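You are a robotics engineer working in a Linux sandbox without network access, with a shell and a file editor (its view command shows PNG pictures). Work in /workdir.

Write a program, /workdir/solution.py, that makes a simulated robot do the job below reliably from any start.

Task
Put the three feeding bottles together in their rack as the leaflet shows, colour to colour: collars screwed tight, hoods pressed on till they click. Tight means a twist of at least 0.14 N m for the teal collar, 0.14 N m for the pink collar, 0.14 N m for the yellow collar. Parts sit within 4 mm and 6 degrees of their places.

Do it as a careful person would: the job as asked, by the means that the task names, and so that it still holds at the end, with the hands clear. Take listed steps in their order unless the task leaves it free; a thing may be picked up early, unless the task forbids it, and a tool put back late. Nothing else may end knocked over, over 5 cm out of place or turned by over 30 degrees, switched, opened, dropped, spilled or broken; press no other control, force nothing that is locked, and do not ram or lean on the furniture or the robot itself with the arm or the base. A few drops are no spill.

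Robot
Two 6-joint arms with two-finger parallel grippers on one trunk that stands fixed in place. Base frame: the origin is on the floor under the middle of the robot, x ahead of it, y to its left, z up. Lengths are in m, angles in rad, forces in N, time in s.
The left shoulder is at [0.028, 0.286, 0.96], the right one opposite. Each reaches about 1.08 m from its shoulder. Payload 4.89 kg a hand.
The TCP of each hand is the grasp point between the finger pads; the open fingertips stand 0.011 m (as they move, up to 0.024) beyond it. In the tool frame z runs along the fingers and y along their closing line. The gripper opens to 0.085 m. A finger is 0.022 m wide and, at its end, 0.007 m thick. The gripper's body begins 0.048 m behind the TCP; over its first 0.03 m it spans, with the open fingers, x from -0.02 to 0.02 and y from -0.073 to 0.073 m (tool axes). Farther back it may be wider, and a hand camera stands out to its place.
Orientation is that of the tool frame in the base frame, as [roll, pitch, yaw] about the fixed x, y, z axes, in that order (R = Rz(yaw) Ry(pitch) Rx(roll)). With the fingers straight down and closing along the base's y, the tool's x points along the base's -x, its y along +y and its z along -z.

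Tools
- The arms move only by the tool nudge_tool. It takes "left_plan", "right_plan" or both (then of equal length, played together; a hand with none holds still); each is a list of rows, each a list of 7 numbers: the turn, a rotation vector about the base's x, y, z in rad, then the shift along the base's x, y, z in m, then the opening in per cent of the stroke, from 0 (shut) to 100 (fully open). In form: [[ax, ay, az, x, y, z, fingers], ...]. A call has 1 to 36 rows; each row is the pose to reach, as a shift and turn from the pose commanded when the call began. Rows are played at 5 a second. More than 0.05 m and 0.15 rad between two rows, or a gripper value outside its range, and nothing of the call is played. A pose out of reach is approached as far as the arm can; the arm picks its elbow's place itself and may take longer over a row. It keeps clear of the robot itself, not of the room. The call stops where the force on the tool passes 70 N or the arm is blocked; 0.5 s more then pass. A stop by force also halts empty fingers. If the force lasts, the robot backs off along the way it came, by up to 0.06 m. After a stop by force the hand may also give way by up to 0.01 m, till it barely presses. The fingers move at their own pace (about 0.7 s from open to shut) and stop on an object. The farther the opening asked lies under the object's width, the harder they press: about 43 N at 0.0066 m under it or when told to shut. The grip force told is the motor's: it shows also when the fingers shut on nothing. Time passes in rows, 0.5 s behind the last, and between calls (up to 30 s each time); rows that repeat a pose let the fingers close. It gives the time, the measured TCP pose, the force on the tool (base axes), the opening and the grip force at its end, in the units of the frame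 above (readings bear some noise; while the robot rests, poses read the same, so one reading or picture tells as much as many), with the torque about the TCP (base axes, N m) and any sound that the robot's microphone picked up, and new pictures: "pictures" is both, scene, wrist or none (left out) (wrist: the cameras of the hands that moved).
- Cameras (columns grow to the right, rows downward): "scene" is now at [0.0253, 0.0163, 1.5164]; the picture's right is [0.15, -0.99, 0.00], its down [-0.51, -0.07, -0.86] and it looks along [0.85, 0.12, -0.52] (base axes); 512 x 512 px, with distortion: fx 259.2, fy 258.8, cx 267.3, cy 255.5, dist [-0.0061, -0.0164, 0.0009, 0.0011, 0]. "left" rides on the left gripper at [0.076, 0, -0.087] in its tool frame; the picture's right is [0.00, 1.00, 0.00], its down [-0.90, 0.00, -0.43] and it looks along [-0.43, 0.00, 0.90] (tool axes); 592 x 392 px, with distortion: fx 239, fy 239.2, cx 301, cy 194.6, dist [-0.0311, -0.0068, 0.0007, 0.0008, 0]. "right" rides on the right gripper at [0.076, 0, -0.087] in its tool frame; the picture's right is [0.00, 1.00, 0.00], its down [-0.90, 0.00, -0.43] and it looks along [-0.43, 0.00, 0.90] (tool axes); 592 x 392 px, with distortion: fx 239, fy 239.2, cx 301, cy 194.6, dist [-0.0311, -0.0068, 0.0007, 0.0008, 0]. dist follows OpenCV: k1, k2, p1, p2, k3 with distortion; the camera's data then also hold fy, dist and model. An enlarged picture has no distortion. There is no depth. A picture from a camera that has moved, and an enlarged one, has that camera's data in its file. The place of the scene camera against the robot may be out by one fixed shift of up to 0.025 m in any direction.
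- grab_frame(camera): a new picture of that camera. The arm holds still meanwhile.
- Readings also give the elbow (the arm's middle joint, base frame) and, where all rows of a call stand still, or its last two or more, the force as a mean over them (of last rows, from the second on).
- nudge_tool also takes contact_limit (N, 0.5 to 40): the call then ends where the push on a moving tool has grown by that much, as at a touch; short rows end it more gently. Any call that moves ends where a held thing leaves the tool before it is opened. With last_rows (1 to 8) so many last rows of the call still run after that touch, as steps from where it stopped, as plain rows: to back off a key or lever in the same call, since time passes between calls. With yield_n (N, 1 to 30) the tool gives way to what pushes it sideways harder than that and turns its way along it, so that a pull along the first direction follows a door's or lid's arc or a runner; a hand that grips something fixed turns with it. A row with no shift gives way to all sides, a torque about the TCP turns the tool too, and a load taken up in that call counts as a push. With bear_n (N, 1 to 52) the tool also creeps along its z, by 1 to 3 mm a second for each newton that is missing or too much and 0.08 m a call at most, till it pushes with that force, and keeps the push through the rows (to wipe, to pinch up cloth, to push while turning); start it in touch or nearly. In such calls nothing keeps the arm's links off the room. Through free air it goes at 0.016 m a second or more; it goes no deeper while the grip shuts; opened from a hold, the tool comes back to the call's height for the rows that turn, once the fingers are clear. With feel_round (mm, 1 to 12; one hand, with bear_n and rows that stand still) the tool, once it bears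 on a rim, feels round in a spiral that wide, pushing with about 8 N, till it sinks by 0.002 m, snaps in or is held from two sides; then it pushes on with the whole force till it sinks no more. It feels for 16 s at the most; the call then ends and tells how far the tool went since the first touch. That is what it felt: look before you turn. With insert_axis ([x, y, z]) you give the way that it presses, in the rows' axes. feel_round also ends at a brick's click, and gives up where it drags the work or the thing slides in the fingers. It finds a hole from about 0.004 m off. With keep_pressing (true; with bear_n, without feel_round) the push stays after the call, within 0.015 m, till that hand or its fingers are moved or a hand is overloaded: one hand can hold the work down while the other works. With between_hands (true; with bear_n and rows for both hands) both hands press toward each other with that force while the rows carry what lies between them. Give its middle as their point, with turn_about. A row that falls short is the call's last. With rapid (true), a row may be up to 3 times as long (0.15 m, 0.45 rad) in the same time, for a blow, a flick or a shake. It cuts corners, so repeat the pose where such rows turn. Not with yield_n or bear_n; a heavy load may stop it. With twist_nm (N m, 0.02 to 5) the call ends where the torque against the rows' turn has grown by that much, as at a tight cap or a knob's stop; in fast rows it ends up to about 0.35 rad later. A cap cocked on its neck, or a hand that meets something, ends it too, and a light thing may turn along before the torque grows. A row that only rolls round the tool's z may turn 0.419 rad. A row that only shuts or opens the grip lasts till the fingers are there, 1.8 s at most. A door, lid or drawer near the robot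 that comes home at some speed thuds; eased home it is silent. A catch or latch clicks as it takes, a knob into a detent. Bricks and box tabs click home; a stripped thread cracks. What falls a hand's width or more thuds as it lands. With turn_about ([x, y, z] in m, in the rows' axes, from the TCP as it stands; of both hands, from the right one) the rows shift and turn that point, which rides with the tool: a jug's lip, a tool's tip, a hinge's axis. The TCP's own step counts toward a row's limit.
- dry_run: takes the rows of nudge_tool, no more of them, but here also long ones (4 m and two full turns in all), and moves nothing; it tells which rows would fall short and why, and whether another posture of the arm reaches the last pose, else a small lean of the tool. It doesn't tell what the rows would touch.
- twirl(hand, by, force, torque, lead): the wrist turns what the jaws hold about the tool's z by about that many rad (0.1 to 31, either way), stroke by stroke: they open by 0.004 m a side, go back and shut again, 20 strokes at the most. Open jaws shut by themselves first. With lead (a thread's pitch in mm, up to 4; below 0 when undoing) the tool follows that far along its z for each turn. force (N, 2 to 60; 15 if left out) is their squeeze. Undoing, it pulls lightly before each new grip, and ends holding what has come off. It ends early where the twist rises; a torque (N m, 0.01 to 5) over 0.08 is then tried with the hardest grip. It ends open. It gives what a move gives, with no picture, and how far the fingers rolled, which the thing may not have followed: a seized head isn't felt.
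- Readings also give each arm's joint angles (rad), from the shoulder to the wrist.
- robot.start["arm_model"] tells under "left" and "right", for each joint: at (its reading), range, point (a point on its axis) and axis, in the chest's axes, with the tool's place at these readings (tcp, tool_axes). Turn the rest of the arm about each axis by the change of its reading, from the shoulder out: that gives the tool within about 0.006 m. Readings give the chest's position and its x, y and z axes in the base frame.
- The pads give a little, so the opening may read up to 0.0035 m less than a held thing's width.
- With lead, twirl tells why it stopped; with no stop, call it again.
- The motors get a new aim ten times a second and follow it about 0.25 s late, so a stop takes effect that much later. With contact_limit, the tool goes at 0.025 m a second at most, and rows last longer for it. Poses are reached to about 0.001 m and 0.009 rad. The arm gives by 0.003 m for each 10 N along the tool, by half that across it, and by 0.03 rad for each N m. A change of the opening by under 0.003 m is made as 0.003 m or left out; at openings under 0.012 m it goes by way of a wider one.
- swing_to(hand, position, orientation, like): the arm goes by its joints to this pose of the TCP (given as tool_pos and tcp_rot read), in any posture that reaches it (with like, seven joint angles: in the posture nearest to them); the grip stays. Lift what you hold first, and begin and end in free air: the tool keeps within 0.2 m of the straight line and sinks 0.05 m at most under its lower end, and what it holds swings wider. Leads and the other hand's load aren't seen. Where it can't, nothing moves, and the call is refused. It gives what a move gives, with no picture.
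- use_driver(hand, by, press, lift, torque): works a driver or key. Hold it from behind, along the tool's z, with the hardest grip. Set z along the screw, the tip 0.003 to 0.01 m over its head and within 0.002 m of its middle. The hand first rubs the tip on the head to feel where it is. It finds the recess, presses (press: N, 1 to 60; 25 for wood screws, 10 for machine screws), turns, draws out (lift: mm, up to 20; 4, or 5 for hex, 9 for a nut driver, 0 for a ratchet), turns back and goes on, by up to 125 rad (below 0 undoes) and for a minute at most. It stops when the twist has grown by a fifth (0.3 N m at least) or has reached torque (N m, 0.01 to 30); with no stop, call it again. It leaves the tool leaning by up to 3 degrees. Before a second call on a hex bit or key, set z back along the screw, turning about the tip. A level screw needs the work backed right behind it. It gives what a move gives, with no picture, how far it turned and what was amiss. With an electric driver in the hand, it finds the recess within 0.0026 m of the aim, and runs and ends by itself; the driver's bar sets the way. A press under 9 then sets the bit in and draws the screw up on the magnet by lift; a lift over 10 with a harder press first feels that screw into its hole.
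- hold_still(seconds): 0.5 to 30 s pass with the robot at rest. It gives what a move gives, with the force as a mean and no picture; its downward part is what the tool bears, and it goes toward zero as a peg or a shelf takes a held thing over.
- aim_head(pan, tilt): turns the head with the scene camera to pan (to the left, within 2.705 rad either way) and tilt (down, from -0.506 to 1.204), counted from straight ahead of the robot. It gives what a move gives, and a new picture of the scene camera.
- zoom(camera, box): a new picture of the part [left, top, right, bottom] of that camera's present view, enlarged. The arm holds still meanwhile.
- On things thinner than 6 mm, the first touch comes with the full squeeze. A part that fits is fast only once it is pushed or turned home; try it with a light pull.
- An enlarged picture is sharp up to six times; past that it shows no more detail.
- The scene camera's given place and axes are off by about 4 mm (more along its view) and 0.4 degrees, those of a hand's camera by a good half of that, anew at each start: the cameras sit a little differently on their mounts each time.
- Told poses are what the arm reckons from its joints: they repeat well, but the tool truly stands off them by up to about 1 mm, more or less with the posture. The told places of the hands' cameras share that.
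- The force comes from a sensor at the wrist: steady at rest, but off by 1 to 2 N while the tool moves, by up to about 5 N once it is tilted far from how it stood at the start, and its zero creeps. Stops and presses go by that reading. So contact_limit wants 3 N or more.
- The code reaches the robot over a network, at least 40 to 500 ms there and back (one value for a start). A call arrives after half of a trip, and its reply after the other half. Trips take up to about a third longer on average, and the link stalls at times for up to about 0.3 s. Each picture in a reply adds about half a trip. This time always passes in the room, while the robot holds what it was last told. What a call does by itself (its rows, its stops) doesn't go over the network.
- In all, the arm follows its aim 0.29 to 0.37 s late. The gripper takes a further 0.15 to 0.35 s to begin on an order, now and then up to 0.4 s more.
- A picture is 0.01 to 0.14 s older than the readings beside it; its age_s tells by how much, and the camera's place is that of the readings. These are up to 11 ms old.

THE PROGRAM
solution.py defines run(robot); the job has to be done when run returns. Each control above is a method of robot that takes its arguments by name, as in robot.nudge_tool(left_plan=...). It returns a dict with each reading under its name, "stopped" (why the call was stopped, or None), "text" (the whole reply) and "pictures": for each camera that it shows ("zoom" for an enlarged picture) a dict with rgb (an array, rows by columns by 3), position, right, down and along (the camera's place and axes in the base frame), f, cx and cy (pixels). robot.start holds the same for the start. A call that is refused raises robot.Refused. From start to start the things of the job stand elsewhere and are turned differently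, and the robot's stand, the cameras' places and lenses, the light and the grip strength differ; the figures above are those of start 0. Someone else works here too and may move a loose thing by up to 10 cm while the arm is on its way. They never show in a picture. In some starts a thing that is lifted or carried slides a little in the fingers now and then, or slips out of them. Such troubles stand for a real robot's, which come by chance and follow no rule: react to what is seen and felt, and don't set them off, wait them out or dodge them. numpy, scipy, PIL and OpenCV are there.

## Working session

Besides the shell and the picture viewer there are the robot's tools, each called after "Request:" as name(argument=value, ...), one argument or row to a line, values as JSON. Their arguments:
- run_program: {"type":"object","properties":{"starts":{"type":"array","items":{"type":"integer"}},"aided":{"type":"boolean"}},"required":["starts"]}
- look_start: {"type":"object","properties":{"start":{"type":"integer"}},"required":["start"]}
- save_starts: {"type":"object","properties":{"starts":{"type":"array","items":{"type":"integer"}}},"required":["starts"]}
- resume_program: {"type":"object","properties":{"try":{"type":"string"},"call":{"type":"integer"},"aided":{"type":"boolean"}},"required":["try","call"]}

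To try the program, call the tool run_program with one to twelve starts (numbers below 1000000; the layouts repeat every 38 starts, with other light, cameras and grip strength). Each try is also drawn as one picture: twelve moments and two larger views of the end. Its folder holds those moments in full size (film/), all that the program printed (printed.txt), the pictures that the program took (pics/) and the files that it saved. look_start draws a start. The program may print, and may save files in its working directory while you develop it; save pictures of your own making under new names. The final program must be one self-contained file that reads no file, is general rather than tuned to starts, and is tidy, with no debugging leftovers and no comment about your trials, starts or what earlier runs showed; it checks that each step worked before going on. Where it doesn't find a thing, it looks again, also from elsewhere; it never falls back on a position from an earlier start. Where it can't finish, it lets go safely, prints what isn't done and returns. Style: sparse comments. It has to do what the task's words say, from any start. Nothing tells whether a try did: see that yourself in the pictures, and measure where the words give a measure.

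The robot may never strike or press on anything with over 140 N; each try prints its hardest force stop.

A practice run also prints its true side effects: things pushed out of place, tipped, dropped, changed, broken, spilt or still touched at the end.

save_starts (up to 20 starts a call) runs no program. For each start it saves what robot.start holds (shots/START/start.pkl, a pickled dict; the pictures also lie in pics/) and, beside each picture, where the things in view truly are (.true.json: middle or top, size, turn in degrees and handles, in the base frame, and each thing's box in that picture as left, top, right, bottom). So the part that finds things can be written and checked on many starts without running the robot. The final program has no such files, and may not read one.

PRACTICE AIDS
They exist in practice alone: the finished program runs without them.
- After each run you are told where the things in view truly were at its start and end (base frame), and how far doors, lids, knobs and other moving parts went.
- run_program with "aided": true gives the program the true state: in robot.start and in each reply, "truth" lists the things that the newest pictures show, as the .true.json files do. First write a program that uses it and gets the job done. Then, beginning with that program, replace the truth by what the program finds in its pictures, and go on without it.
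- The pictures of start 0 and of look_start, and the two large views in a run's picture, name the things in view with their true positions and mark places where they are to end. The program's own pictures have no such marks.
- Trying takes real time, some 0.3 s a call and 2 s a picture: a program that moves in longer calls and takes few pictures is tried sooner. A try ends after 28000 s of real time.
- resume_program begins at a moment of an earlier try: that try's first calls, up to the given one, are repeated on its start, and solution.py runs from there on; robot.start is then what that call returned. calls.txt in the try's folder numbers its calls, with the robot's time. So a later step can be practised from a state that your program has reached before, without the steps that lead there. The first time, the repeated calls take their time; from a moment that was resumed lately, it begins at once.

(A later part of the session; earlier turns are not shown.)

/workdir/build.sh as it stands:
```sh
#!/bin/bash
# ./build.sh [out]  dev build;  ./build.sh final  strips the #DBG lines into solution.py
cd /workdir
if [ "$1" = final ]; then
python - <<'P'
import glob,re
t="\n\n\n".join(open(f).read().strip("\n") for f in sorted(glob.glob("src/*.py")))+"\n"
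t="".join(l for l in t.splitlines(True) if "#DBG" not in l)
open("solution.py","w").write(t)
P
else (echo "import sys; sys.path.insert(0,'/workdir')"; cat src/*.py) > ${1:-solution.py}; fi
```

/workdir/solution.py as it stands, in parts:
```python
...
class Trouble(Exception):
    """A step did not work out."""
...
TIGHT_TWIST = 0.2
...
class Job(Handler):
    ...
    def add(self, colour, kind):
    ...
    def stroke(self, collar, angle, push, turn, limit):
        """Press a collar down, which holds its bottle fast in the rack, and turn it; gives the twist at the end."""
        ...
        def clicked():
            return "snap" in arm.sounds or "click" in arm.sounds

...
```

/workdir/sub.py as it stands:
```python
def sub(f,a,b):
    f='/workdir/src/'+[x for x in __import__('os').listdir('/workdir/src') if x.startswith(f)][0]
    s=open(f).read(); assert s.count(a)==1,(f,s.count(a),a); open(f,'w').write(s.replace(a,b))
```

Request:
run_program(
  starts=[115,133,134,135],
  aided=false,
)

```text
start 115: the program ran to its end; ended at 1288 s after 597 calls; force stops 0; side effects: none; picture: runs/035_start115/film.png
truly, at the start (base frame, m): bottle rack middle [0.823, 0.149, 0.754], turned 52.0 degrees; teal feeding bottle middle [0.912, 0.451, 0.791], turned -88.0 degrees; air vent middle [0.817, 0.532, 0.76], turned 168.0 degrees; bottle teat middle [0.755, -0.054, 0.764], turned 133.0 degrees; pink feeding bottle middle [0.914, 0.366, 0.791], turned -88.0 degrees; air vent middle [0.83, 0.453, 0.76], turned -134.0 degrees; bottle teat middle [0.764, -0.153, 0.764], turned -91.0 degrees; yellow feeding bottle middle [0.91, 0.536, 0.791], turned -88.0 degrees; air vent middle [0.794, 0.362, 0.76], turned -88.0 degrees; bottle teat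 middle [0.763, -0.238, 0.764], turned -91.0 degrees; teal collar middle [0.843, -0.239, 0.755], turned -91.0 degrees; bottle hood middle [0.925, -0.07, 0.767], turned -91.0 degrees; pink collar middle [0.845, -0.069, 0.755], turned -91.0 degrees; bottle hood middle [0.934, -0.155, 0.767], turned 180.0 degrees; yellow collar middle [0.844, -0.154, 0.755], turned -91.0 degrees; bottle hood middle [0.923, -0.24, 0.767], turned -91.0 degrees
truly, at the end (base frame, m): bottle rack middle [0.822, 0.15, 0.754], turned 51.0 degrees; teal feeding bottle middle [0.769, 0.084, 0.793], turned 177.0 degrees; air vent middle [0.823, 0.151, 0.837], turned 20.0 degrees; bottle teat middle [0.77, 0.084, 0.863], turned -32.0 degrees; pink feeding bottle middle [0.823, 0.15, 0.793], turned 167.0 degrees; air vent middle [0.876, 0.217, 0.837], turned 92.0 degrees; bottle teat middle [0.823, 0.151, 0.863], turned 154.0 degrees; yellow feeding bottle middle [0.876, 0.217, 0.793], turned 148.0 degrees; air vent middle [0.77, 0.084, 0.837], turned 137.0 degrees; bottle teat middle [0.876, 0.217, 0.863], turned 168.0 degrees; teal collar middle [0.769, 0.084, 0.841], turned -100.0 degrees; bottle hood middle [0.769, 0.084, 0.868], turned -112.0 degrees; pink collar middle [0.823, 0.15, 0.841], turned 29.0 degrees; bottle hood middle [0.823, 0.15, 0.868], turned -165.0 degrees; yellow collar middle [0.876, 0.217, 0.841], turned 25.0 degrees; bottle hood middle [0.876, 0.217, 0.868], turned -48.0 degrees
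The three bottles are put together.

start 133: the program ran to its end; ended at 1216 s after 577 calls; force stops 0; side effects: none; picture: runs/035_start133/film.png
truly, at the start (base frame, m): bottle rack middle [0.841, 0.2, 0.754], turned -95.0 degrees; teal feeding bottle middle [0.912, 0.497, 0.791], turned -86.0 degrees; air vent middle [0.808, 0.598, 0.76], turned -24.0 degrees; bottle teat middle [0.76, -0.02, 0.764], turned -90.0 degrees; pink feeding bottle middle [0.918, 0.412, 0.791], turned -86.0 degrees; air vent middle [0.81, 0.468, 0.76], turned -102.0 degrees; bottle teat middle [0.76, -0.105, 0.764], turned -90.0 degrees; yellow feeding bottle middle [0.906, 0.582, 0.791], turned -86.0 degrees; air vent middle [0.798, 0.404, 0.76], turned -86.0 degrees; bottle teat middle [0.76, -0.19, 0.764], turned -90.0 degrees; teal collar middle [0.84, -0.19, 0.755], turned -90.0 degrees; bottle hood middle [0.92, -0.02, 0.767], turned -90.0 degrees; pink collar middle [0.84, -0.02, 0.755], turned -90.0 degrees; bottle hood middle [0.92, -0.105, 0.767], turned -90.0 degrees; yellow collar middle [0.84, -0.105, 0.755], turned -90.0 degrees; bottle hood middle [0.92, -0.19, 0.767], turned -90.0 degrees
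truly, at the end (base frame, m): bottle rack middle [0.841, 0.199, 0.754], turned -95.0 degrees; teal feeding bottle middle [0.849, 0.285, 0.793], turned -130.0 degrees; air vent middle [0.835, 0.115, 0.837], turned -177.0 degrees; bottle teat middle [0.848, 0.285, 0.863], turned -140.0 degrees; pink feeding bottle middle [0.842, 0.2, 0.793], turned 111.0 degrees; air vent middle [0.842, 0.2, 0.837], turned 122.0 degrees; bottle teat middle [0.842, 0.2, 0.863], turned 160.0 degrees; yellow feeding bottle middle [0.834, 0.115, 0.793], turned 94.0 degrees; air vent middle [0.848, 0.285, 0.837], turned -167.0 degrees; bottle teat middle [0.835, 0.115, 0.863], turned 171.0 degrees; teal collar middle [0.849, 0.285, 0.841], turned 17.0 degrees; bottle hood middle [0.849, 0.285, 0.868], turned -73.0 degrees; pink collar middle [0.842, 0.2, 0.841], turned 16.0 degrees; bottle hood middle [0.842, 0.2, 0.868], turned -91.0 degrees; yellow collar middle [0.834, 0.115, 0.841], turned -15.0 degrees; bottle hood middle [0.834, 0.115, 0.868], turned -61.0 degrees
The three bottles are put together.

start 134: the program ran to its end; ended at 1130 s after 566 calls; force stops 0; side effects: none; picture: runs/035_start134/film.png
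truly, at the start (base frame, m): bottle rack middle [0.856, 0.259, 0.754], turned -176.0 degrees; teal feeding bottle middle [0.905, 0.555, 0.791], turned -90.0 degrees; air vent middle [0.759, 0.647, 0.76], turned 177.0 degrees; bottle teat middle [0.773, 0.04, 0.764], turned -89.0 degrees; pink feeding bottle middle [0.888, 0.469, 0.791], turned -122.0 degrees; air vent middle [0.819, 0.553, 0.76], turned 125.0 degrees; bottle teat middle [0.757, -0.048, 0.764], turned -12.0 degrees; yellow feeding bottle middle [0.905, 0.64, 0.791], turned -90.0 degrees; air vent middle [0.785, 0.47, 0.76], turned -90.0 degrees; bottle teat middle [0.776, -0.13, 0.764], turned -89.0 degrees; teal collar middle [0.856, -0.129, 0.755], turned -89.0 degrees; bottle hood middle [0.933, 0.043, 0.767], turned -89.0 degrees; pink collar middle [0.853, 0.041, 0.755], turned -89.0 degrees; bottle hood middle [0.934, -0.042, 0.767], turned -89.0 degrees; yellow collar middle [0.854, -0.044, 0.755], turned -89.0 degrees; bottle hood middle [0.936, -0.127, 0.767], turned -89.0 degrees
truly, at the end (base frame, m): bottle rack middle [0.845, 0.258, 0.754], turned -176.0 degrees; teal feeding bottle middle [0.931, 0.265, 0.793], turned 103.0 degrees; air vent middle [0.845, 0.258, 0.837], turned 102.0 degrees; bottle teat middle [0.93, 0.264, 0.863], turned 172.0 degrees; pink feeding bottle middle [0.846, 0.259, 0.793], turned 177.0 degrees; air vent middle [0.761, 0.252, 0.837], turned -17.0 degrees; bottle teat middle [0.846, 0.258, 0.863], turned -65.0 degrees; yellow feeding bottle middle [0.761, 0.252, 0.793], turned 125.0 degrees; air vent middle [0.931, 0.264, 0.837], turned 140.0 degrees; bottle teat middle [0.761, 0.252, 0.863], turned 178.0 degrees; teal collar middle [0.931, 0.265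, 0.841], turned 13.0 degrees; bottle hood middle [0.931, 0.265, 0.868], turned -76.0 degrees; pink collar middle [0.846, 0.259, 0.841], turned 74.0 degrees; bottle hood middle [0.846, 0.259, 0.868], turned -95.0 degrees; yellow collar middle [0.761, 0.252, 0.841], turned -9.0 degrees; bottle hood middle [0.761, 0.252, 0.868], turned -62.0 degrees
The three bottles are put together.

start 135: the program ran to its end; ended at 1304 s after 606 calls; force stops 0; side effects: none; picture: runs/035_start135/film.png
truly, at the start (base frame, m): bottle rack middle [0.787, 0.225, 0.754], turned 53.0 degrees; teal feeding bottle middle [0.855, 0.505, 0.791], turned -90.0 degrees; air vent middle [0.752, 0.582, 0.76], turned -165.0 degrees; bottle teat middle [0.814, 0.054, 0.76], turned -158.0 degrees; pink feeding bottle middle [0.88, 0.42, 0.791], turned -96.0 degrees; air vent middle [0.76, 0.5, 0.76], turned 146.0 degrees; bottle teat middle [0.716, -0.039, 0.764], turned 73.0 degrees; yellow feeding bottle middle [0.844, 0.609, 0.791], turned 50.0 degrees; air vent middle [0.735, 0.42, 0.76], turned -90.0 degrees; bottle teat middle [0.715, -0.196, 0.764], turned -88.0 degrees; teal collar middle [0.795, -0.194, 0.755], turned -88.0 degrees; bottle hood middle [0.87, -0.021, 0.767], turned -88.0 degrees; pink collar middle [0.79, -0.024, 0.755], turned -88.0 degrees; bottle hood middle [0.872, -0.106, 0.767], turned -88.0 degrees; yellow collar middle [0.792, -0.109, 0.755], turned -88.0 degrees; bottle hood middle [0.875, -0.191, 0.767], turned -88.0 degrees
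truly, at the end (base frame, m): bottle rack middle [0.786, 0.226, 0.754], turned 53.0 degrees; teal feeding bottle middle [0.736, 0.158, 0.793], turned -141.0 degrees; air vent middle [0.837, 0.296, 0.837], turned 37.0 degrees; bottle teat middle [0.787, 0.227, 0.863], turned 147.0 degrees; pink feeding bottle middle [0.786, 0.226, 0.793], turned -157.0 degrees; air vent middle [0.787, 0.226, 0.837], turned 49.0 degrees; bottle teat middle [0.735, 0.159, 0.863], turned 37.0 degrees; yellow feeding bottle middle [0.837, 0.295, 0.793], turned -97.0 degrees; air vent middle [0.735, 0.159, 0.837], turned -161.0 degrees; bottle teat middle [0.837, 0.296, 0.863], turned 168.0 degrees; teal collar middle [0.736, 0.158, 0.841], turned 61.0 degrees; bottle hood middle [0.736, 0.158, 0.868], turned -81.0 degrees; pink collar middle [0.786, 0.226, 0.841], turned 61.0 degrees; bottle hood middle [0.786, 0.226, 0.868], turned -63.0 degrees; yellow collar middle [0.837, 0.295, 0.841], turned -12.0 degrees; bottle hood middle [0.837, 0.295, 0.868], turned -39.0 degrees
Trouble with the pink set's teat: the teat is no longer where it was
The three bottles are put together.
```

```bash
cd /workdir && ls runs/035_start115 && cp -r src src_v035 && cp solution.py x/final_v035.py && cat runs/035_start135/printed.txt && head -5 runs/035_start115/calls.txt | cut -c1-300 && tail -3 runs/035_start115/calls.txt | cut -c1-300
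```

```text
calls.txt
film
film.png
pics
printed.txt
solution.py
Trouble with the pink set's teat: the teat is no longer where it was
The three bottles are put together.
1 3.0 s nudge_tool
2 5.8 s nudge_tool
3 6.1 s grab_frame
4 10.2 s nudge_tool
5 10.4 s zoom
595 1283.3 s nudge_tool
596 1283.5 s zoom
597 1287.8 s nudge_tool
```

View /workdir/runs/035_start115/film.png

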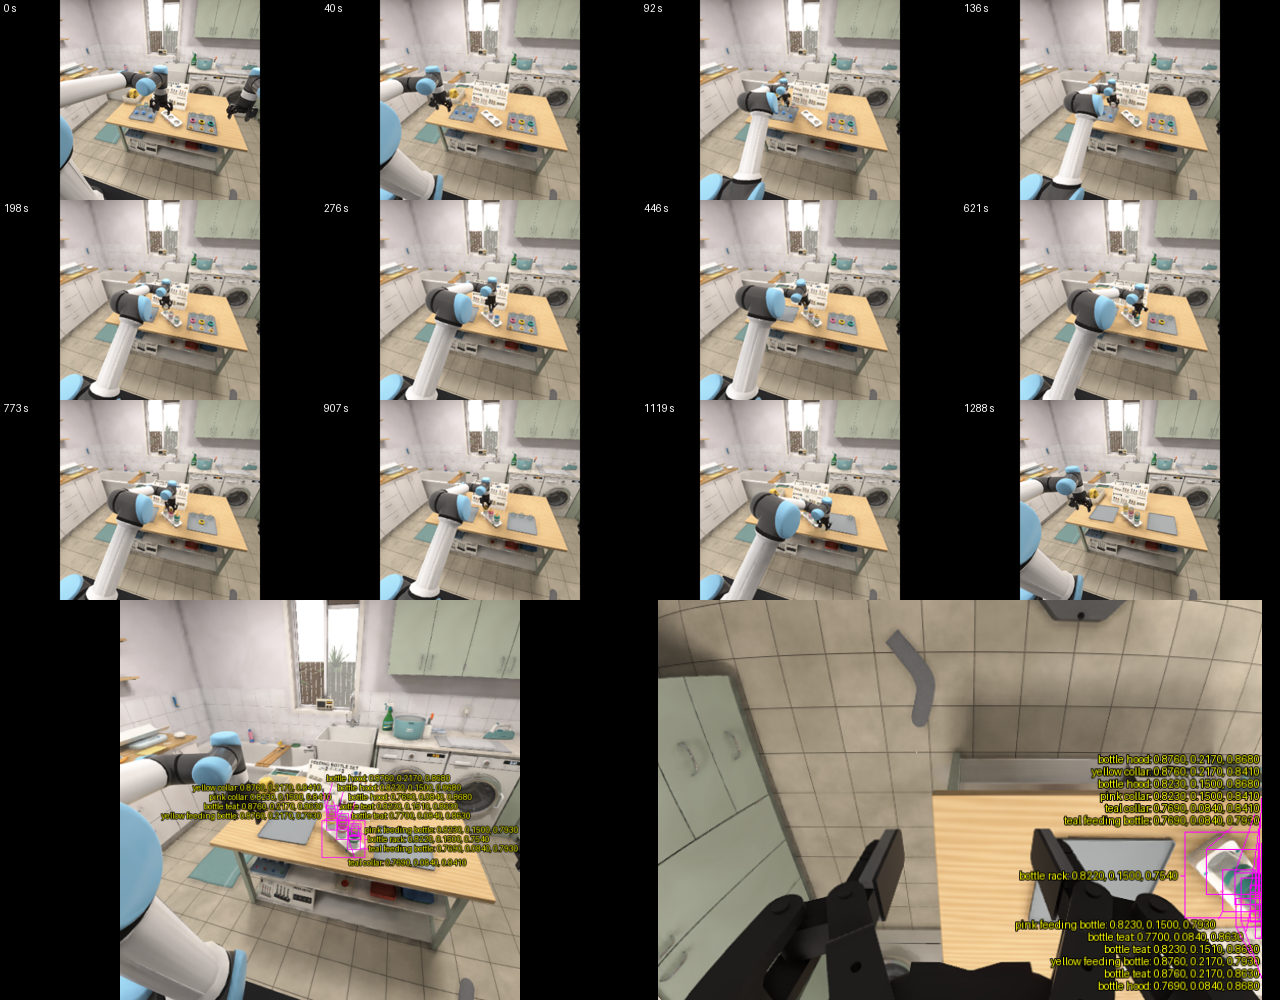

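```bash
cd /workdir; ls runs/035_start115/pics | tail -5; ls runs/035_start115/film
```

```text
651_zoom.png
653_zoom.json
653_zoom.png
655_zoom.json
655_zoom.png
00_0s.png
01_40s.png
02_92s.png
03_136s.png
04_198s.png
05_276s.png
06_446s.png
07_621s.png
08_773s.png
09_907s.png
10_1119s.png
11_1288s.png
```

```bash
cd /workdir && python - <<'E'
from sub import sub
sub('g_','''        if not any(self.stroke(collar, 0.5, push, 0.06, 0.8) > TIGHT_TWIST for push in (30, 30, 40, 40, 50)):
            raise Trouble("the collar won't come tight")
''','''        for push in (30, 30, 40, 40, 50):
            twist = self.stroke(collar, 0.5, push, 0.06, 0.8)
            if twist > TIGHT_TWIST:
                break
        else:
            raise Trouble("the collar won't come tight")
''')
sub('g_','''        self.fastened.add((colour, "collar"))
''','''        self.fastened.add((colour, "collar"))
        print(f"The {colour} collar is tight at {twist:.2f} N m.")
''')
sub('g_','''        self.fastened.add((colour, "hood"))
''','''        self.fastened.add((colour, "hood"))
        print(f"The {colour} bottle's hood has clicked.")
''')
E
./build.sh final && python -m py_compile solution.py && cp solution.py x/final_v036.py
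```

```text
(no output)
```

Request:
run_program(
  starts=[136,144,145,147,148,149,150,151,152,154],
  aided=false,
)

```text
start 136: the program ran to its end; ended at 949 s after 511 calls; force stops 0; side effects: none; picture: runs/036_start136/film.png
truly, at the start (base frame, m): bottle rack middle [0.739, 0.304, 0.754], turned 11.0 degrees; teal feeding bottle middle [0.888, 0.586, 0.791], turned -70.0 degrees; air vent middle [0.699, 0.607, 0.76], turned 151.0 degrees; bottle teat middle [0.708, 0.102, 0.764], turned 95.0 degrees; pink feeding bottle middle [0.892, 0.505, 0.791], turned 10.0 degrees; air vent middle [0.778, 0.572, 0.76], turned 38.0 degrees; bottle teat middle [0.731, 0.184, 0.76], turned -156.0 degrees; yellow feeding bottle middle [0.83, 0.693, 0.791], turned 113.0 degrees; air vent middle [0.748, 0.502, 0.76], turned -87.0 degrees; bottle teat middle [0.71, -0.09, 0.764], turned -90.0 degrees; teal collar middle [0.79, -0.09, 0.755], turned -90.0 degrees; bottle hood middle [0.87, 0.08, 0.767], turned -90.0 degrees; pink collar middle [0.796, 0.092, 0.755], turned 76.0 degrees; bottle hood middle [0.87, -0.005, 0.767], turned -90.0 degrees; yellow collar middle [0.79, -0.005, 0.755], turned -90.0 degrees; bottle hood middle [0.87, -0.09, 0.767], turned -90.0 degrees
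truly, at the end (base frame, m): bottle rack middle [0.739, 0.304, 0.754], turned 11.0 degrees; teal feeding bottle middle [0.656, 0.289, 0.793], turned 105.0 degrees; air vent middle [0.656, 0.288, 0.837], turned 6.0 degrees; bottle teat middle [0.74, 0.304, 0.863], turned 85.0 degrees; pink feeding bottle middle [0.74, 0.305, 0.793], turned -87.0 degrees; air vent middle [0.824, 0.32, 0.837], turned -95.0 degrees; bottle teat middle [0.656, 0.288, 0.863], turned 94.0 degrees; yellow feeding bottle middle [0.823, 0.32, 0.793], turned -28.0 degrees; air vent middle [0.74, 0.305, 0.837], turned 175.0 degrees; bottle teat middle [0.824, 0.32, 0.863], turned -171.0 degrees; teal collar middle [0.656, 0.289, 0.841], turned 6.0 degrees; bottle hood middle [0.656, 0.289, 0.868], turned -61.0 degrees; pink collar middle [0.74, 0.304, 0.841], turned -169.0 degrees; bottle hood middle [0.74, 0.304, 0.868], turned -78.0 degrees; yellow collar middle [0.823, 0.32, 0.841], turned -3.0 degrees; bottle hood middle [0.823, 0.32, 0.868], turned -66.0 degrees
The teal collar is tight at 0.32 N m.
The pink collar is tight at 0.27 N m.
The yellow collar is tight at 0.27 N m.
The teal bottle's hood has clicked.
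The pink bottle's hood has clicked.
The yellow bottle's hood has clicked.
The three bottles are put together.

start 144: the program ran to its end; ended at 1271 s after 623 calls; force stops 0; side effects: none; picture: runs/036_start144/film.png
truly, at the start (base frame, m): bottle rack middle [0.818, 0.153, 0.754], turned 10.0 degrees; teal feeding bottle middle [0.825, 0.413, 0.791], turned -12.0 degrees; air vent middle [0.77, 0.51, 0.76], turned 39.0 degrees; bottle teat middle [0.71, -0.087, 0.764], turned -134.0 degrees; pink feeding bottle middle [0.803, 0.326, 0.791], turned 106.0 degrees; air vent middle [0.699, 0.471, 0.76], turned -86.0 degrees; bottle teat middle [0.702, -0.004, 0.76], turned 41.0 degrees; yellow feeding bottle middle [0.855, 0.49, 0.791], turned -90.0 degrees; air vent middle [0.735, 0.32, 0.76], turned -90.0 degrees; bottle teat middle [0.728, -0.283, 0.764], turned -89.0 degrees; teal collar middle [0.808, -0.281, 0.755], turned -89.0 degrees; bottle hood middle [0.885, -0.109, 0.767], turned -89.0 degrees; pink collar middle [0.805, -0.111, 0.755], turned -89.0 degrees; bottle hood middle [0.887, -0.194, 0.767], turned -89.0 degrees; yellow collar middle [0.807, -0.196, 0.755], turned -89.0 degrees; bottle hood middle [0.888, -0.279, 0.767], turned -89.0 degrees
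truly, at the end (base frame, m): bottle rack middle [0.818, 0.153, 0.754], turned 10.0 degrees; teal feeding bottle middle [0.735, 0.139, 0.793], turned 179.0 degrees; air vent middle [0.902, 0.168, 0.837], turned -98.0 degrees; bottle teat middle [0.818, 0.154, 0.863], turned 167.0 degrees; pink feeding bottle middle [0.818, 0.154, 0.793], turned -24.0 degrees; air vent middle [0.735, 0.138, 0.837], turned 129.0 degrees; bottle teat middle [0.735, 0.139, 0.863], turned -64.0 degrees; yellow feeding bottle middle [0.902, 0.168, 0.793], turned 133.0 degrees; air vent middle [0.818, 0.153, 0.837], turned 142.0 degrees; bottle teat middle [0.902, 0.168, 0.863], turned 170.0 degrees; teal collar middle [0.735, 0.139, 0.841], turned -44.0 degrees; bottle hood middle [0.735, 0.139, 0.868], turned -87.0 degrees; pink collar middle [0.818, 0.154, 0.841], turned 5.0 degrees; bottle hood middle [0.818, 0.154, 0.868], turned -77.0 degrees; yellow collar middle [0.902, 0.168, 0.841], turned -1.0 degrees; bottle hood middle [0.902, 0.168, 0.868], turned -56.0 degrees
The teal collar is tight at 0.26 N m.
The pink collar is tight at 0.26 N m.
The yellow collar is tight at 0.34 N m.
The teal bottle's hood has clicked.
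The pink bottle's hood has clicked.
The yellow bottle's hood has clicked.
The three bottles are put together.

start 145: the program ran to its end; ended at 1414 s after 582 calls; force stops 0; side effects: none; picture: runs/036_start145/film.png
truly, at the start (base frame, m): bottle rack middle [0.791, 0.156, 0.754], turned 144.0 degrees; teal feeding bottle middle [0.855, 0.455, 0.791], turned -90.0 degrees; air vent middle [0.693, 0.514, 0.76], turned 0.0 degrees; bottle teat middle [0.731, -0.034, 0.764], turned 54.0 degrees; pink feeding bottle middle [0.855, 0.37, 0.791], turned -90.0 degrees; air vent middle [0.768, 0.561, 0.76], turned 45.0 degrees; bottle teat middle [0.725, -0.143, 0.764], turned -90.0 degrees; yellow feeding bottle middle [0.855, 0.54, 0.791], turned -90.0 degrees; air vent middle [0.735, 0.37, 0.76], turned -90.0 degrees; bottle teat middle [0.726, -0.228, 0.764], turned -90.0 degrees; teal collar middle [0.806, -0.227, 0.755], turned -90.0 degrees; bottle hood middle [0.884, -0.057, 0.767], turned -90.0 degrees; pink collar middle [0.804, -0.057, 0.755], turned -90.0 degrees; bottle hood middle [0.885, -0.142, 0.767], turned -90.0 degrees; yellow collar middle [0.805, -0.142, 0.755], turned -90.0 degrees; bottle hood middle [0.886, -0.227, 0.767], turned -90.0 degrees
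truly, at the end (base frame, m): bottle rack middle [0.792, 0.156, 0.754], turned 144.0 degrees; teal feeding bottle middle [0.861, 0.106, 0.793], turned 143.0 degrees; air vent middle [0.861, 0.107, 0.837], turned -176.0 degrees; bottle teat middle [0.861, 0.107, 0.863], turned -23.0 degrees; pink feeding bottle middle [0.793, 0.156, 0.793], turned 135.0 degrees; air vent middle [0.724, 0.205, 0.837], turned -38.0 degrees; bottle teat middle [0.792, 0.156, 0.863], turned 144.0 degrees; yellow feeding bottle middle [0.724, 0.206, 0.793], turned -170.0 degrees; air vent middle [0.792, 0.156, 0.837], turned 137.0 degrees; bottle teat middle [0.724, 0.206, 0.863], turned -132.0 degrees; teal collar middle [0.861, 0.106, 0.841], turned 33.0 degrees; bottle hood middle [0.861, 0.106, 0.868], turned -82.0 degrees; pink collar middle [0.793, 0.156, 0.841], turned 1.0 degrees; bottle hood middle [0.793, 0.156, 0.868], turned -78.0 degrees; yellow collar middle [0.724, 0.206, 0.841], turned 56.0 degrees; bottle hood middle [0.724, 0.206, 0.868], turned -58.0 degrees
The teal collar is tight at 0.22 N m.
The pink collar is tight at 0.28 N m.
The yellow collar is tight at 0.24 N m.
The teal bottle's hood has clicked.
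The pink bottle's hood has clicked.
The yellow bottle's hood has clicked.
The three bottles are put together.

start 147: the program ran to its end; ended at 1121 s after 609 calls; force stops 0; side effects: none; picture: runs/036_start147/film.png
truly, at the start (base frame, m): bottle rack middle [0.873, 0.227, 0.754], turned 37.0 degrees; teal feeding bottle middle [0.905, 0.555, 0.791], turned -90.0 degrees; air vent middle [0.823, 0.637, 0.76], turned 38.0 degrees; bottle teat middle [0.767, 0.041, 0.764], turned -94.0 degrees; pink feeding bottle middle [0.891, 0.477, 0.791], turned -19.0 degrees; air vent middle [0.793, 0.543, 0.76], turned 53.0 degrees; bottle teat middle [0.761, -0.043, 0.764], turned -94.0 degrees; yellow feeding bottle middle [0.905, 0.64, 0.791], turned -90.0 degrees; air vent middle [0.785, 0.47, 0.76], turned -90.0 degrees; bottle teat middle [0.755, -0.128, 0.764], turned -94.0 degrees; teal collar middle [0.835, -0.134, 0.755], turned -94.0 degrees; bottle hood middle [0.927, 0.03, 0.767], turned -94.0 degrees; pink collar middle [0.847, 0.036, 0.755], turned -94.0 degrees; bottle hood middle [0.921, -0.055, 0.767], turned -94.0 degrees; yellow collar middle [0.841, -0.049, 0.755], turned -94.0 degrees; bottle hood middle [0.915, -0.14, 0.767], turned -94.0 degrees
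truly, at the end (base frame, m): bottle rack middle [0.863, 0.218, 0.754], turned 37.0 degrees; teal feeding bottle middle [0.797, 0.167, 0.793], turned 98.0 degrees; air vent middle [0.93, 0.271, 0.837], turned -45.0 degrees; bottle teat middle [0.796, 0.166, 0.863], turned 162.0 degrees; pink feeding bottle middle [0.864, 0.219, 0.793], turned -154.0 degrees; air vent middle [0.864, 0.218, 0.837], turned -87.0 degrees; bottle teat middle [0.864, 0.218, 0.863], turned 154.0 degrees; yellow feeding bottle middle [0.931, 0.271, 0.793], turned -167.0 degrees; air vent middle [0.797, 0.167, 0.837], turned 136.0 degrees; bottle teat middle [0.93, 0.271, 0.863], turned -125.0 degrees; teal collar middle [0.797, 0.167, 0.841], turned 0.0 degrees; bottle hood middle [0.797, 0.167, 0.868], turned -89.0 degrees; pink collar middle [0.864, 0.219, 0.841], turned 11.0 degrees; bottle hood middle [0.864, 0.219, 0.868], turned -90.0 degrees; yellow collar middle [0.931, 0.271, 0.841], turned 53.0 degrees; bottle hood middle [0.931, 0.271, 0.868], turned -62.0 degrees
Trouble with the yellow set's bottle: the bottle is no longer where it was
The teal collar is tight at 0.26 N m.
The pink collar is tight at 0.24 N m.
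The yellow collar is tight at 0.25 N m.
The teal bottle's hood has clicked.
The pink bottle's hood has clicked.
The yellow bottle's hood has clicked.
The three bottles are put together.

start 148: the program ran to its end; ended at 1409 s after 705 calls; force stops 0; side effects: none; picture: runs/036_start148/film.png
truly, at the start (base frame, m): bottle rack middle [0.842, 0.141, 0.754], turned 4.0 degrees; teal feeding bottle middle [0.902, 0.442, 0.791], turned -88.0 degrees; air vent middle [0.828, 0.526, 0.76], turned 136.0 degrees; bottle teat middle [0.74, 0.026, 0.76], turned -67.0 degrees; pink feeding bottle middle [0.905, 0.357, 0.791], turned -88.0 degrees; air vent middle [0.828, 0.457, 0.76], turned -98.0 degrees; bottle teat middle [0.745, -0.082, 0.764], turned -76.0 degrees; yellow feeding bottle middle [0.899, 0.527, 0.791], turned -88.0 degrees; air vent middle [0.786, 0.352, 0.76], turned -88.0 degrees; bottle teat middle [0.76, -0.24, 0.764], turned -90.0 degrees; teal collar middle [0.84, -0.24, 0.755], turned -90.0 degrees; bottle hood middle [0.92, -0.07, 0.767], turned -90.0 degrees; pink collar middle [0.84, -0.07, 0.755], turned -90.0 degrees; bottle hood middle [0.92, -0.155, 0.767], turned -90.0 degrees; yellow collar middle [0.84, -0.155, 0.755], turned -90.0 degrees; bottle hood middle [0.92, -0.24, 0.767], turned -90.0 degrees
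truly, at the end (base frame, m): bottle rack middle [0.838, 0.14, 0.754], turned 4.0 degrees; teal feeding bottle middle [0.755, 0.133, 0.793], turned 174.0 degrees; bottle teat middle [0.755, 0.133, 0.863], turned 176.0 degrees; pink feeding bottle middle [0.839, 0.14, 0.793], turned 139.0 degrees; bottle teat middle [0.84, 0.14, 0.863], turned 159.0 degrees; yellow feeding bottle middle [0.924, 0.146, 0.793], turned 5.0 degrees; bottle teat middle [0.924, 0.146, 0.863], turned 39.0 degrees; teal collar middle [0.755, 0.133, 0.841], turned 33.0 degrees; bottle hood middle [0.755, 0.133, 0.868], turned -82.0 degrees; pink collar middle [0.839, 0.14, 0.841], turned 15.0 degrees; bottle hood middle [0.839, 0.14, 0.868], turned -60.0 degrees; yellow collar middle [0.924, 0.146, 0.841], turned -127.0 degrees; bottle hood middle [0.924, 0.146, 0.868], turned -54.0 degrees; bottle tray middle [0.835, 0.439, 0.745], turned -87.0 degrees
The teal collar is tight at 0.24 N m.
The pink collar is tight at 0.35 N m.
Trouble with the yellow set's collar: the collar won't go on
The yellow collar is tight at 0.26 N m.
The teal bottle's hood has clicked.
The pink bottle's hood has clicked.
The yellow bottle's hood has clicked.
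The three bottles are put together.

start 149: the program ran to its end; ended at 1223 s after 580 calls; force stops 0; side effects: none; picture: runs/036_start149/film.png
truly, at the start (base frame, m): bottle rack middle [0.779, 0.159, 0.754], turned 175.0 degrees; teal feeding bottle middle [0.855, 0.455, 0.791], turned -90.0 degrees; air vent middle [0.702, 0.531, 0.76], turned 101.0 degrees; bottle teat middle [0.702, -0.103, 0.764], turned 102.0 degrees; pink feeding bottle middle [0.874, 0.361, 0.791], turned -177.0 degrees; air vent middle [0.767, 0.561, 0.76], turned 22.0 degrees; bottle teat middle [0.69, 0.03, 0.76], turned 152.0 degrees; yellow feeding bottle middle [0.867, 0.533, 0.791], turned 69.0 degrees; air vent middle [0.735, 0.37, 0.76], turned -90.0 degrees; bottle teat middle [0.71, -0.24, 0.764], turned -90.0 degrees; teal collar middle [0.79, -0.24, 0.755], turned -90.0 degrees; bottle hood middle [0.87, -0.07, 0.767], turned -90.0 degrees; pink collar middle [0.79, -0.07, 0.755], turned -90.0 degrees; bottle hood middle [0.87, -0.155, 0.767], turned -90.0 degrees; yellow collar middle [0.79, -0.155, 0.755], turned -90.0 degrees; bottle hood middle [0.881, -0.228, 0.767], turned 174.0 degrees
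truly, at the end (base frame, m): bottle rack middle [0.779, 0.159, 0.754], turned 175.0 degrees; teal feeding bottle middle [0.865, 0.153, 0.793], turned 102.0 degrees; air vent middle [0.865, 0.153, 0.837], turned -45.0 degrees; bottle teat middle [0.781, 0.16, 0.863], turned 48.0 degrees; pink feeding bottle middle [0.78, 0.16, 0.793], turned 124.0 degrees; air vent middle [0.695, 0.167, 0.837], turned -129.0 degrees; bottle teat middle [0.865, 0.153, 0.863], turned 48.0 degrees; yellow feeding bottle middle [0.695, 0.167, 0.793], turned -79.0 degrees; air vent middle [0.781, 0.16, 0.837], turned -148.0 degrees; bottle teat middle [0.695, 0.167, 0.863], turned 161.0 degrees; teal collar middle [0.865, 0.153, 0.841], turned -9.0 degrees; bottle hood middle [0.865, 0.153, 0.868], turned -73.0 degrees; pink collar middle [0.78, 0.16, 0.841], turned 71.0 degrees; bottle hood middle [0.78, 0.16, 0.868], turned -135.0 degrees; yellow collar middle [0.695, 0.167, 0.841], turned -10.0 degrees; bottle hood middle [0.695, 0.167, 0.868], turned -158.0 degrees
The teal collar is tight at 0.26 N m.
The pink collar is tight at 0.26 N m.
The yellow collar is tight at 0.31 N m.
The teal bottle's hood has clicked.
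The pink bottle's hood has clicked.
The yellow bottle's hood has clicked.
The three bottles are put together.

start 150: the program ran to its end; ended at 1125 s after 536 calls; force stops 0; side effects: none; picture: runs/036_start150/film.png
truly, at the start (base frame, m): bottle rack middle [0.816, 0.245, 0.754], turned -160.0 degrees; teal feeding bottle middle [0.827, 0.494, 0.791], turned 11.0 degrees; air vent middle [0.784, 0.597, 0.76], turned -174.0 degrees; bottle teat middle [0.701, 0.102, 0.76], turned 162.0 degrees; pink feeding bottle middle [0.885, 0.406, 0.791], turned -81.0 degrees; air vent middle [0.699, 0.485, 0.76], turned 73.0 degrees; bottle teat middle [0.712, -0.02, 0.764], turned -26.0 degrees; yellow feeding bottle middle [0.864, 0.6, 0.791], turned 85.0 degrees; air vent middle [0.738, 0.409, 0.76], turned -87.0 degrees; bottle teat middle [0.7, -0.168, 0.764], turned -98.0 degrees; teal collar middle [0.78, -0.179, 0.755], turned -98.0 degrees; bottle hood middle [0.882, -0.022, 0.767], turned -98.0 degrees; pink collar middle [0.803, -0.011, 0.755], turned -98.0 degrees; bottle hood middle [0.871, -0.106, 0.767], turned -98.0 degrees; yellow collar middle [0.791, -0.095, 0.755], turned -98.0 degrees; bottle hood middle [0.859, -0.19, 0.767], turned -98.0 degrees
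truly, at the end (base frame, m): bottle rack middle [0.815, 0.245, 0.754], turned -160.0 degrees; teal feeding bottle middle [0.895, 0.275, 0.793], turned -121.0 degrees; air vent middle [0.737, 0.218, 0.837], turned 41.0 degrees; bottle teat middle [0.895, 0.275, 0.863], turned 64.0 degrees; pink feeding bottle middle [0.816, 0.246, 0.793], turned 150.0 degrees; air vent middle [0.895, 0.276, 0.837], turned -60.0 degrees; bottle teat middle [0.815, 0.247, 0.863], turned -137.0 degrees; yellow feeding bottle middle [0.736, 0.217, 0.793], turned -61.0 degrees; air vent middle [0.816, 0.247, 0.837], turned 144.0 degrees; bottle teat middle [0.737, 0.217, 0.863], turned 173.0 degrees; teal collar middle [0.895, 0.275, 0.841], turned 7.0 degrees; bottle hood middle [0.895, 0.275, 0.868], turned -81.0 degrees; pink collar middle [0.816, 0.246, 0.841], turned 12.0 degrees; bottle hood middle [0.816, 0.246, 0.868], turned -78.0 degrees; yellow collar middle [0.736, 0.217, 0.841], turned -16.0 degrees; bottle hood middle [0.736, 0.217, 0.868], turned -69.0 degrees
The teal collar is tight at 0.25 N m.
The pink collar is tight at 0.27 N m.
The yellow collar is tight at 0.23 N m.
The teal bottle's hood has clicked.
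The pink bottle's hood has clicked.
The yellow bottle's hood has clicked.
The three bottles are put together.

start 151: the program ran to its end; ended at 1206 s after 644 calls; force stops 0; side effects: none; picture: runs/036_start151/film.png
truly, at the start (base frame, m): bottle rack middle [0.87, 0.335, 0.754], turned -157.0 degrees; teal feeding bottle middle [0.904, 0.592, 0.791], turned -90.0 degrees; air vent middle [0.823, 0.69, 0.76], turned 155.0 degrees; bottle teat middle [0.777, 0.083, 0.764], turned -92.0 degrees; pink feeding bottle middle [0.904, 0.507, 0.791], turned -90.0 degrees; air vent middle [0.753, 0.581, 0.76], turned -35.0 degrees; bottle teat middle [0.76, 0.01, 0.764], turned -142.0 degrees; yellow feeding bottle middle [0.923, 0.69, 0.791], turned -79.0 degrees; air vent middle [0.784, 0.507, 0.76], turned -90.0 degrees; bottle teat middle [0.771, -0.087, 0.764], turned -92.0 degrees; teal collar middle [0.851, -0.09, 0.755], turned -92.0 degrees; bottle hood middle [0.949, 0.077, 0.767], turned 55.0 degrees; pink collar middle [0.857, 0.08, 0.755], turned -92.0 degrees; bottle hood middle [0.934, -0.008, 0.767], turned -92.0 degrees; yellow collar middle [0.854, -0.005, 0.755], turned -92.0 degrees; bottle hood middle [0.931, -0.093, 0.767], turned -92.0 degrees
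truly, at the end (base frame, m): bottle rack middle [0.86, 0.331, 0.754], turned -158.0 degrees; teal feeding bottle middle [0.94, 0.364, 0.793], turned 108.0 degrees; bottle teat middle [0.94, 0.364, 0.863], turned 170.0 degrees; pink feeding bottle middle [0.861, 0.332, 0.793], turned 142.0 degrees; bottle teat middle [0.861, 0.331, 0.863], turned 102.0 degrees; yellow feeding bottle middle [0.782, 0.299, 0.793], turned -148.0 degrees; bottle teat middle [0.782, 0.299, 0.863], turned -109.0 degrees; teal collar middle [0.94, 0.364, 0.841], turned 15.0 degrees; bottle hood middle [0.94, 0.364, 0.868], turned 72.0 degrees; pink collar middle [0.861, 0.332, 0.841], turned 19.0 degrees; bottle hood middle [0.861, 0.332, 0.868], turned -64.0 degrees; yellow collar middle [0.782, 0.299, 0.841], turned 64.0 degrees; bottle hood middle [0.782, 0.299, 0.868], turned -65.0 degrees
The teal collar is tight at 0.24 N m.
The pink collar is tight at 0.21 N m.
The yellow collar is tight at 0.21 N m.
Trouble with the teal set's hood: the hood isn't seen in its place
The teal bottle's hood has clicked.
The pink bottle's hood has clicked.
The yellow bottle's hood has clicked.
The three bottles are put together.

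start 152: the program ran to its end; ended at 1590 s after 800 calls; force stops 0; side effects: none; picture: runs/036_start152/film.png
truly, at the start (base frame, m): bottle rack middle [0.912, 0.205, 0.754], turned -180.0 degrees; teal feeding bottle middle [0.907, 0.449, 0.791], turned -114.0 degrees; air vent middle [0.794, 0.544, 0.76], turned -159.0 degrees; bottle teat middle [0.83, -0.076, 0.764], turned -89.0 degrees; pink feeding bottle middle [0.938, 0.363, 0.791], turned -13.0 degrees; air vent middle [0.791, 0.477, 0.76], turned 161.0 degrees; bottle teat middle [0.83, -0.142, 0.764], turned 80.0 degrees; yellow feeding bottle middle [0.955, 0.54, 0.791], turned -90.0 degrees; air vent middle [0.835, 0.37, 0.76], turned -90.0 degrees; bottle teat middle [0.834, -0.246, 0.764], turned -89.0 degrees; teal collar middle [0.914, -0.244, 0.755], turned -89.0 degrees; bottle hood middle [0.99, -0.072, 0.767], turned -89.0 degrees; pink collar middle [0.91, -0.074, 0.755], turned -89.0 degrees; bottle hood middle [0.992, -0.157, 0.767], turned -89.0 degrees; yellow collar middle [0.912, -0.159, 0.755], turned -89.0 degrees; bottle hood middle [1.003, -0.245, 0.767], turned 88.0 degrees
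truly, at the end (base frame, m): bottle rack middle [0.907, 0.205, 0.754], turned -180.0 degrees; teal feeding bottle middle [0.993, 0.206, 0.793], turned -163.0 degrees; bottle teat middle [0.993, 0.206, 0.863], turned -119.0 degrees; pink feeding bottle middle [0.908, 0.206, 0.793], turned -147.0 degrees; bottle teat middle [0.907, 0.205, 0.863], turned -28.0 degrees; yellow feeding bottle middle [0.823, 0.205, 0.793], turned 127.0 degrees; bottle teat middle [0.823, 0.205, 0.863], turned -176.0 degrees; teal collar middle [0.993, 0.206, 0.841], turned 36.0 degrees; bottle hood middle [0.993, 0.206, 0.868], turned -55.0 degrees; pink collar middle [0.908, 0.206, 0.841], turned -31.0 degrees; bottle hood middle [0.908, 0.206, 0.868], turned -59.0 degrees; yellow collar middle [0.823, 0.205, 0.841], turned 1.0 degrees; bottle hood middle [0.823, 0.205, 0.868], turned 122.0 degrees
Trouble with the pink set's vent: the vent slipped out of the fingers
The teal collar is tight at 0.29 N m.
The pink collar is tight at 0.28 N m.
The yellow collar is tight at 0.32 N m.
The teal bottle's hood has clicked.
The pink bottle's hood has clicked.
The yellow bottle's hood has clicked.
The three bottles are put together.

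start 154: the program ran to its end; ended at 1516 s after 710 calls; force stops 0; side effects: none; picture: runs/036_start154/film.png
truly, at the start (base frame, m): bottle rack middle [0.874, 0.065, 0.754], turned 165.0 degrees; teal feeding bottle middle [0.898, 0.412, 0.791], turned 13.0 degrees; air vent middle [0.808, 0.507, 0.76], turned -125.0 degrees; bottle teat middle [0.81, -0.12, 0.764], turned -90.0 degrees; pink feeding bottle middle [0.93, 0.32, 0.791], turned -165.0 degrees; air vent middle [0.821, 0.413, 0.76], turned -117.0 degrees; bottle teat middle [0.81, -0.205, 0.764], turned -90.0 degrees; yellow feeding bottle middle [0.948, 0.502, 0.791], turned -35.0 degrees; air vent middle [0.835, 0.32, 0.76], turned -90.0 degrees; bottle teat middle [0.81, -0.29, 0.764], turned -90.0 degrees; teal collar middle [0.89, -0.29, 0.755], turned -90.0 degrees; bottle hood middle [0.97, -0.12, 0.767], turned -90.0 degrees; pink collar middle [0.89, -0.12, 0.755], turned -90.0 degrees; bottle hood middle [0.97, -0.205, 0.767], turned -90.0 degrees; yellow collar middle [0.89, -0.205, 0.755], turned -90.0 degrees; bottle hood middle [0.97, -0.29, 0.767], turned -90.0 degrees
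truly, at the end (base frame, m): bottle rack middle [0.871, 0.066, 0.754], turned 165.0 degrees; teal feeding bottle middle [0.954, 0.046, 0.793], turned -127.0 degrees; bottle teat middle [0.954, 0.047, 0.863], turned 166.0 degrees; pink feeding bottle middle [0.872, 0.067, 0.793], turned -70.0 degrees; bottle teat middle [0.872, 0.067, 0.863], turned 48.0 degrees; yellow feeding bottle middle [0.789, 0.088, 0.793], turned 177.0 degrees; bottle teat middle [0.789, 0.089, 0.863], turned 179.0 degrees; teal collar middle [0.954, 0.046, 0.841], turned -40.0 degrees; bottle hood middle [0.954, 0.046, 0.868], turned -99.0 degrees; pink collar middle [0.872, 0.067, 0.841], turned -165.0 degrees; bottle hood middle [0.872, 0.067, 0.868], turned -66.0 degrees; yellow collar middle [0.789, 0.088, 0.841], turned -4.0 degrees; bottle hood middle [0.789, 0.088, 0.868], turned -61.0 degrees
The teal collar is tight at 0.21 N m.
The pink collar is tight at 0.25 N m.
The yellow collar is tight at 0.24 N m.
The teal bottle's hood has clicked.
The pink bottle's hood has clicked.
The yellow bottle's hood has clicked.
The three bottles are put together.
```

```bash
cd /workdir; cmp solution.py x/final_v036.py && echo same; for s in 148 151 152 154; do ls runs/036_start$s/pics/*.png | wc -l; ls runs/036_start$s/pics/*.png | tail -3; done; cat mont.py
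```

```text
same
203
runs/036_start148/pics/753_zoom.png
runs/036_start148/pics/762_left.png
runs/036_start148/pics/763_zoom.png
223
runs/036_start151/pics/696_zoom.png
runs/036_start151/pics/698_zoom.png
runs/036_start151/pics/700_zoom.png
251
runs/036_start152/pics/852_zoom.png
runs/036_start152/pics/861_left.png
runs/036_start152/pics/862_zoom.png
194
runs/036_start154/pics/767_left.png
runs/036_start154/pics/768_zoom.png
runs/036_start154/pics/769_zoom.png
import sys
from PIL import Image
def mont(files,out,cols=3,scale=1.0):
    ims=[Image.open(f).convert('RGB') if isinstance(f,str) else f for f in files]
    ims=[i.resize((int(i.width*scale),int(i.height*scale)),Image.LANCZOS) for i in ims]
    w=max(i.width for i in ims);h=max(i.height for i in ims)
    rows=(len(ims)+cols-1)//cols
    M=Image.new('RGB',(w*cols,h*rows))
    for k,i in enumerate(ims): M.paste(i,((k%cols)*w,(k//cols)*h))
    M.save(out)
if __name__=='__main__':
    mont(sys.argv[4:],sys.argv[1],int(sys.argv[2]),float(sys.argv[3]))
```

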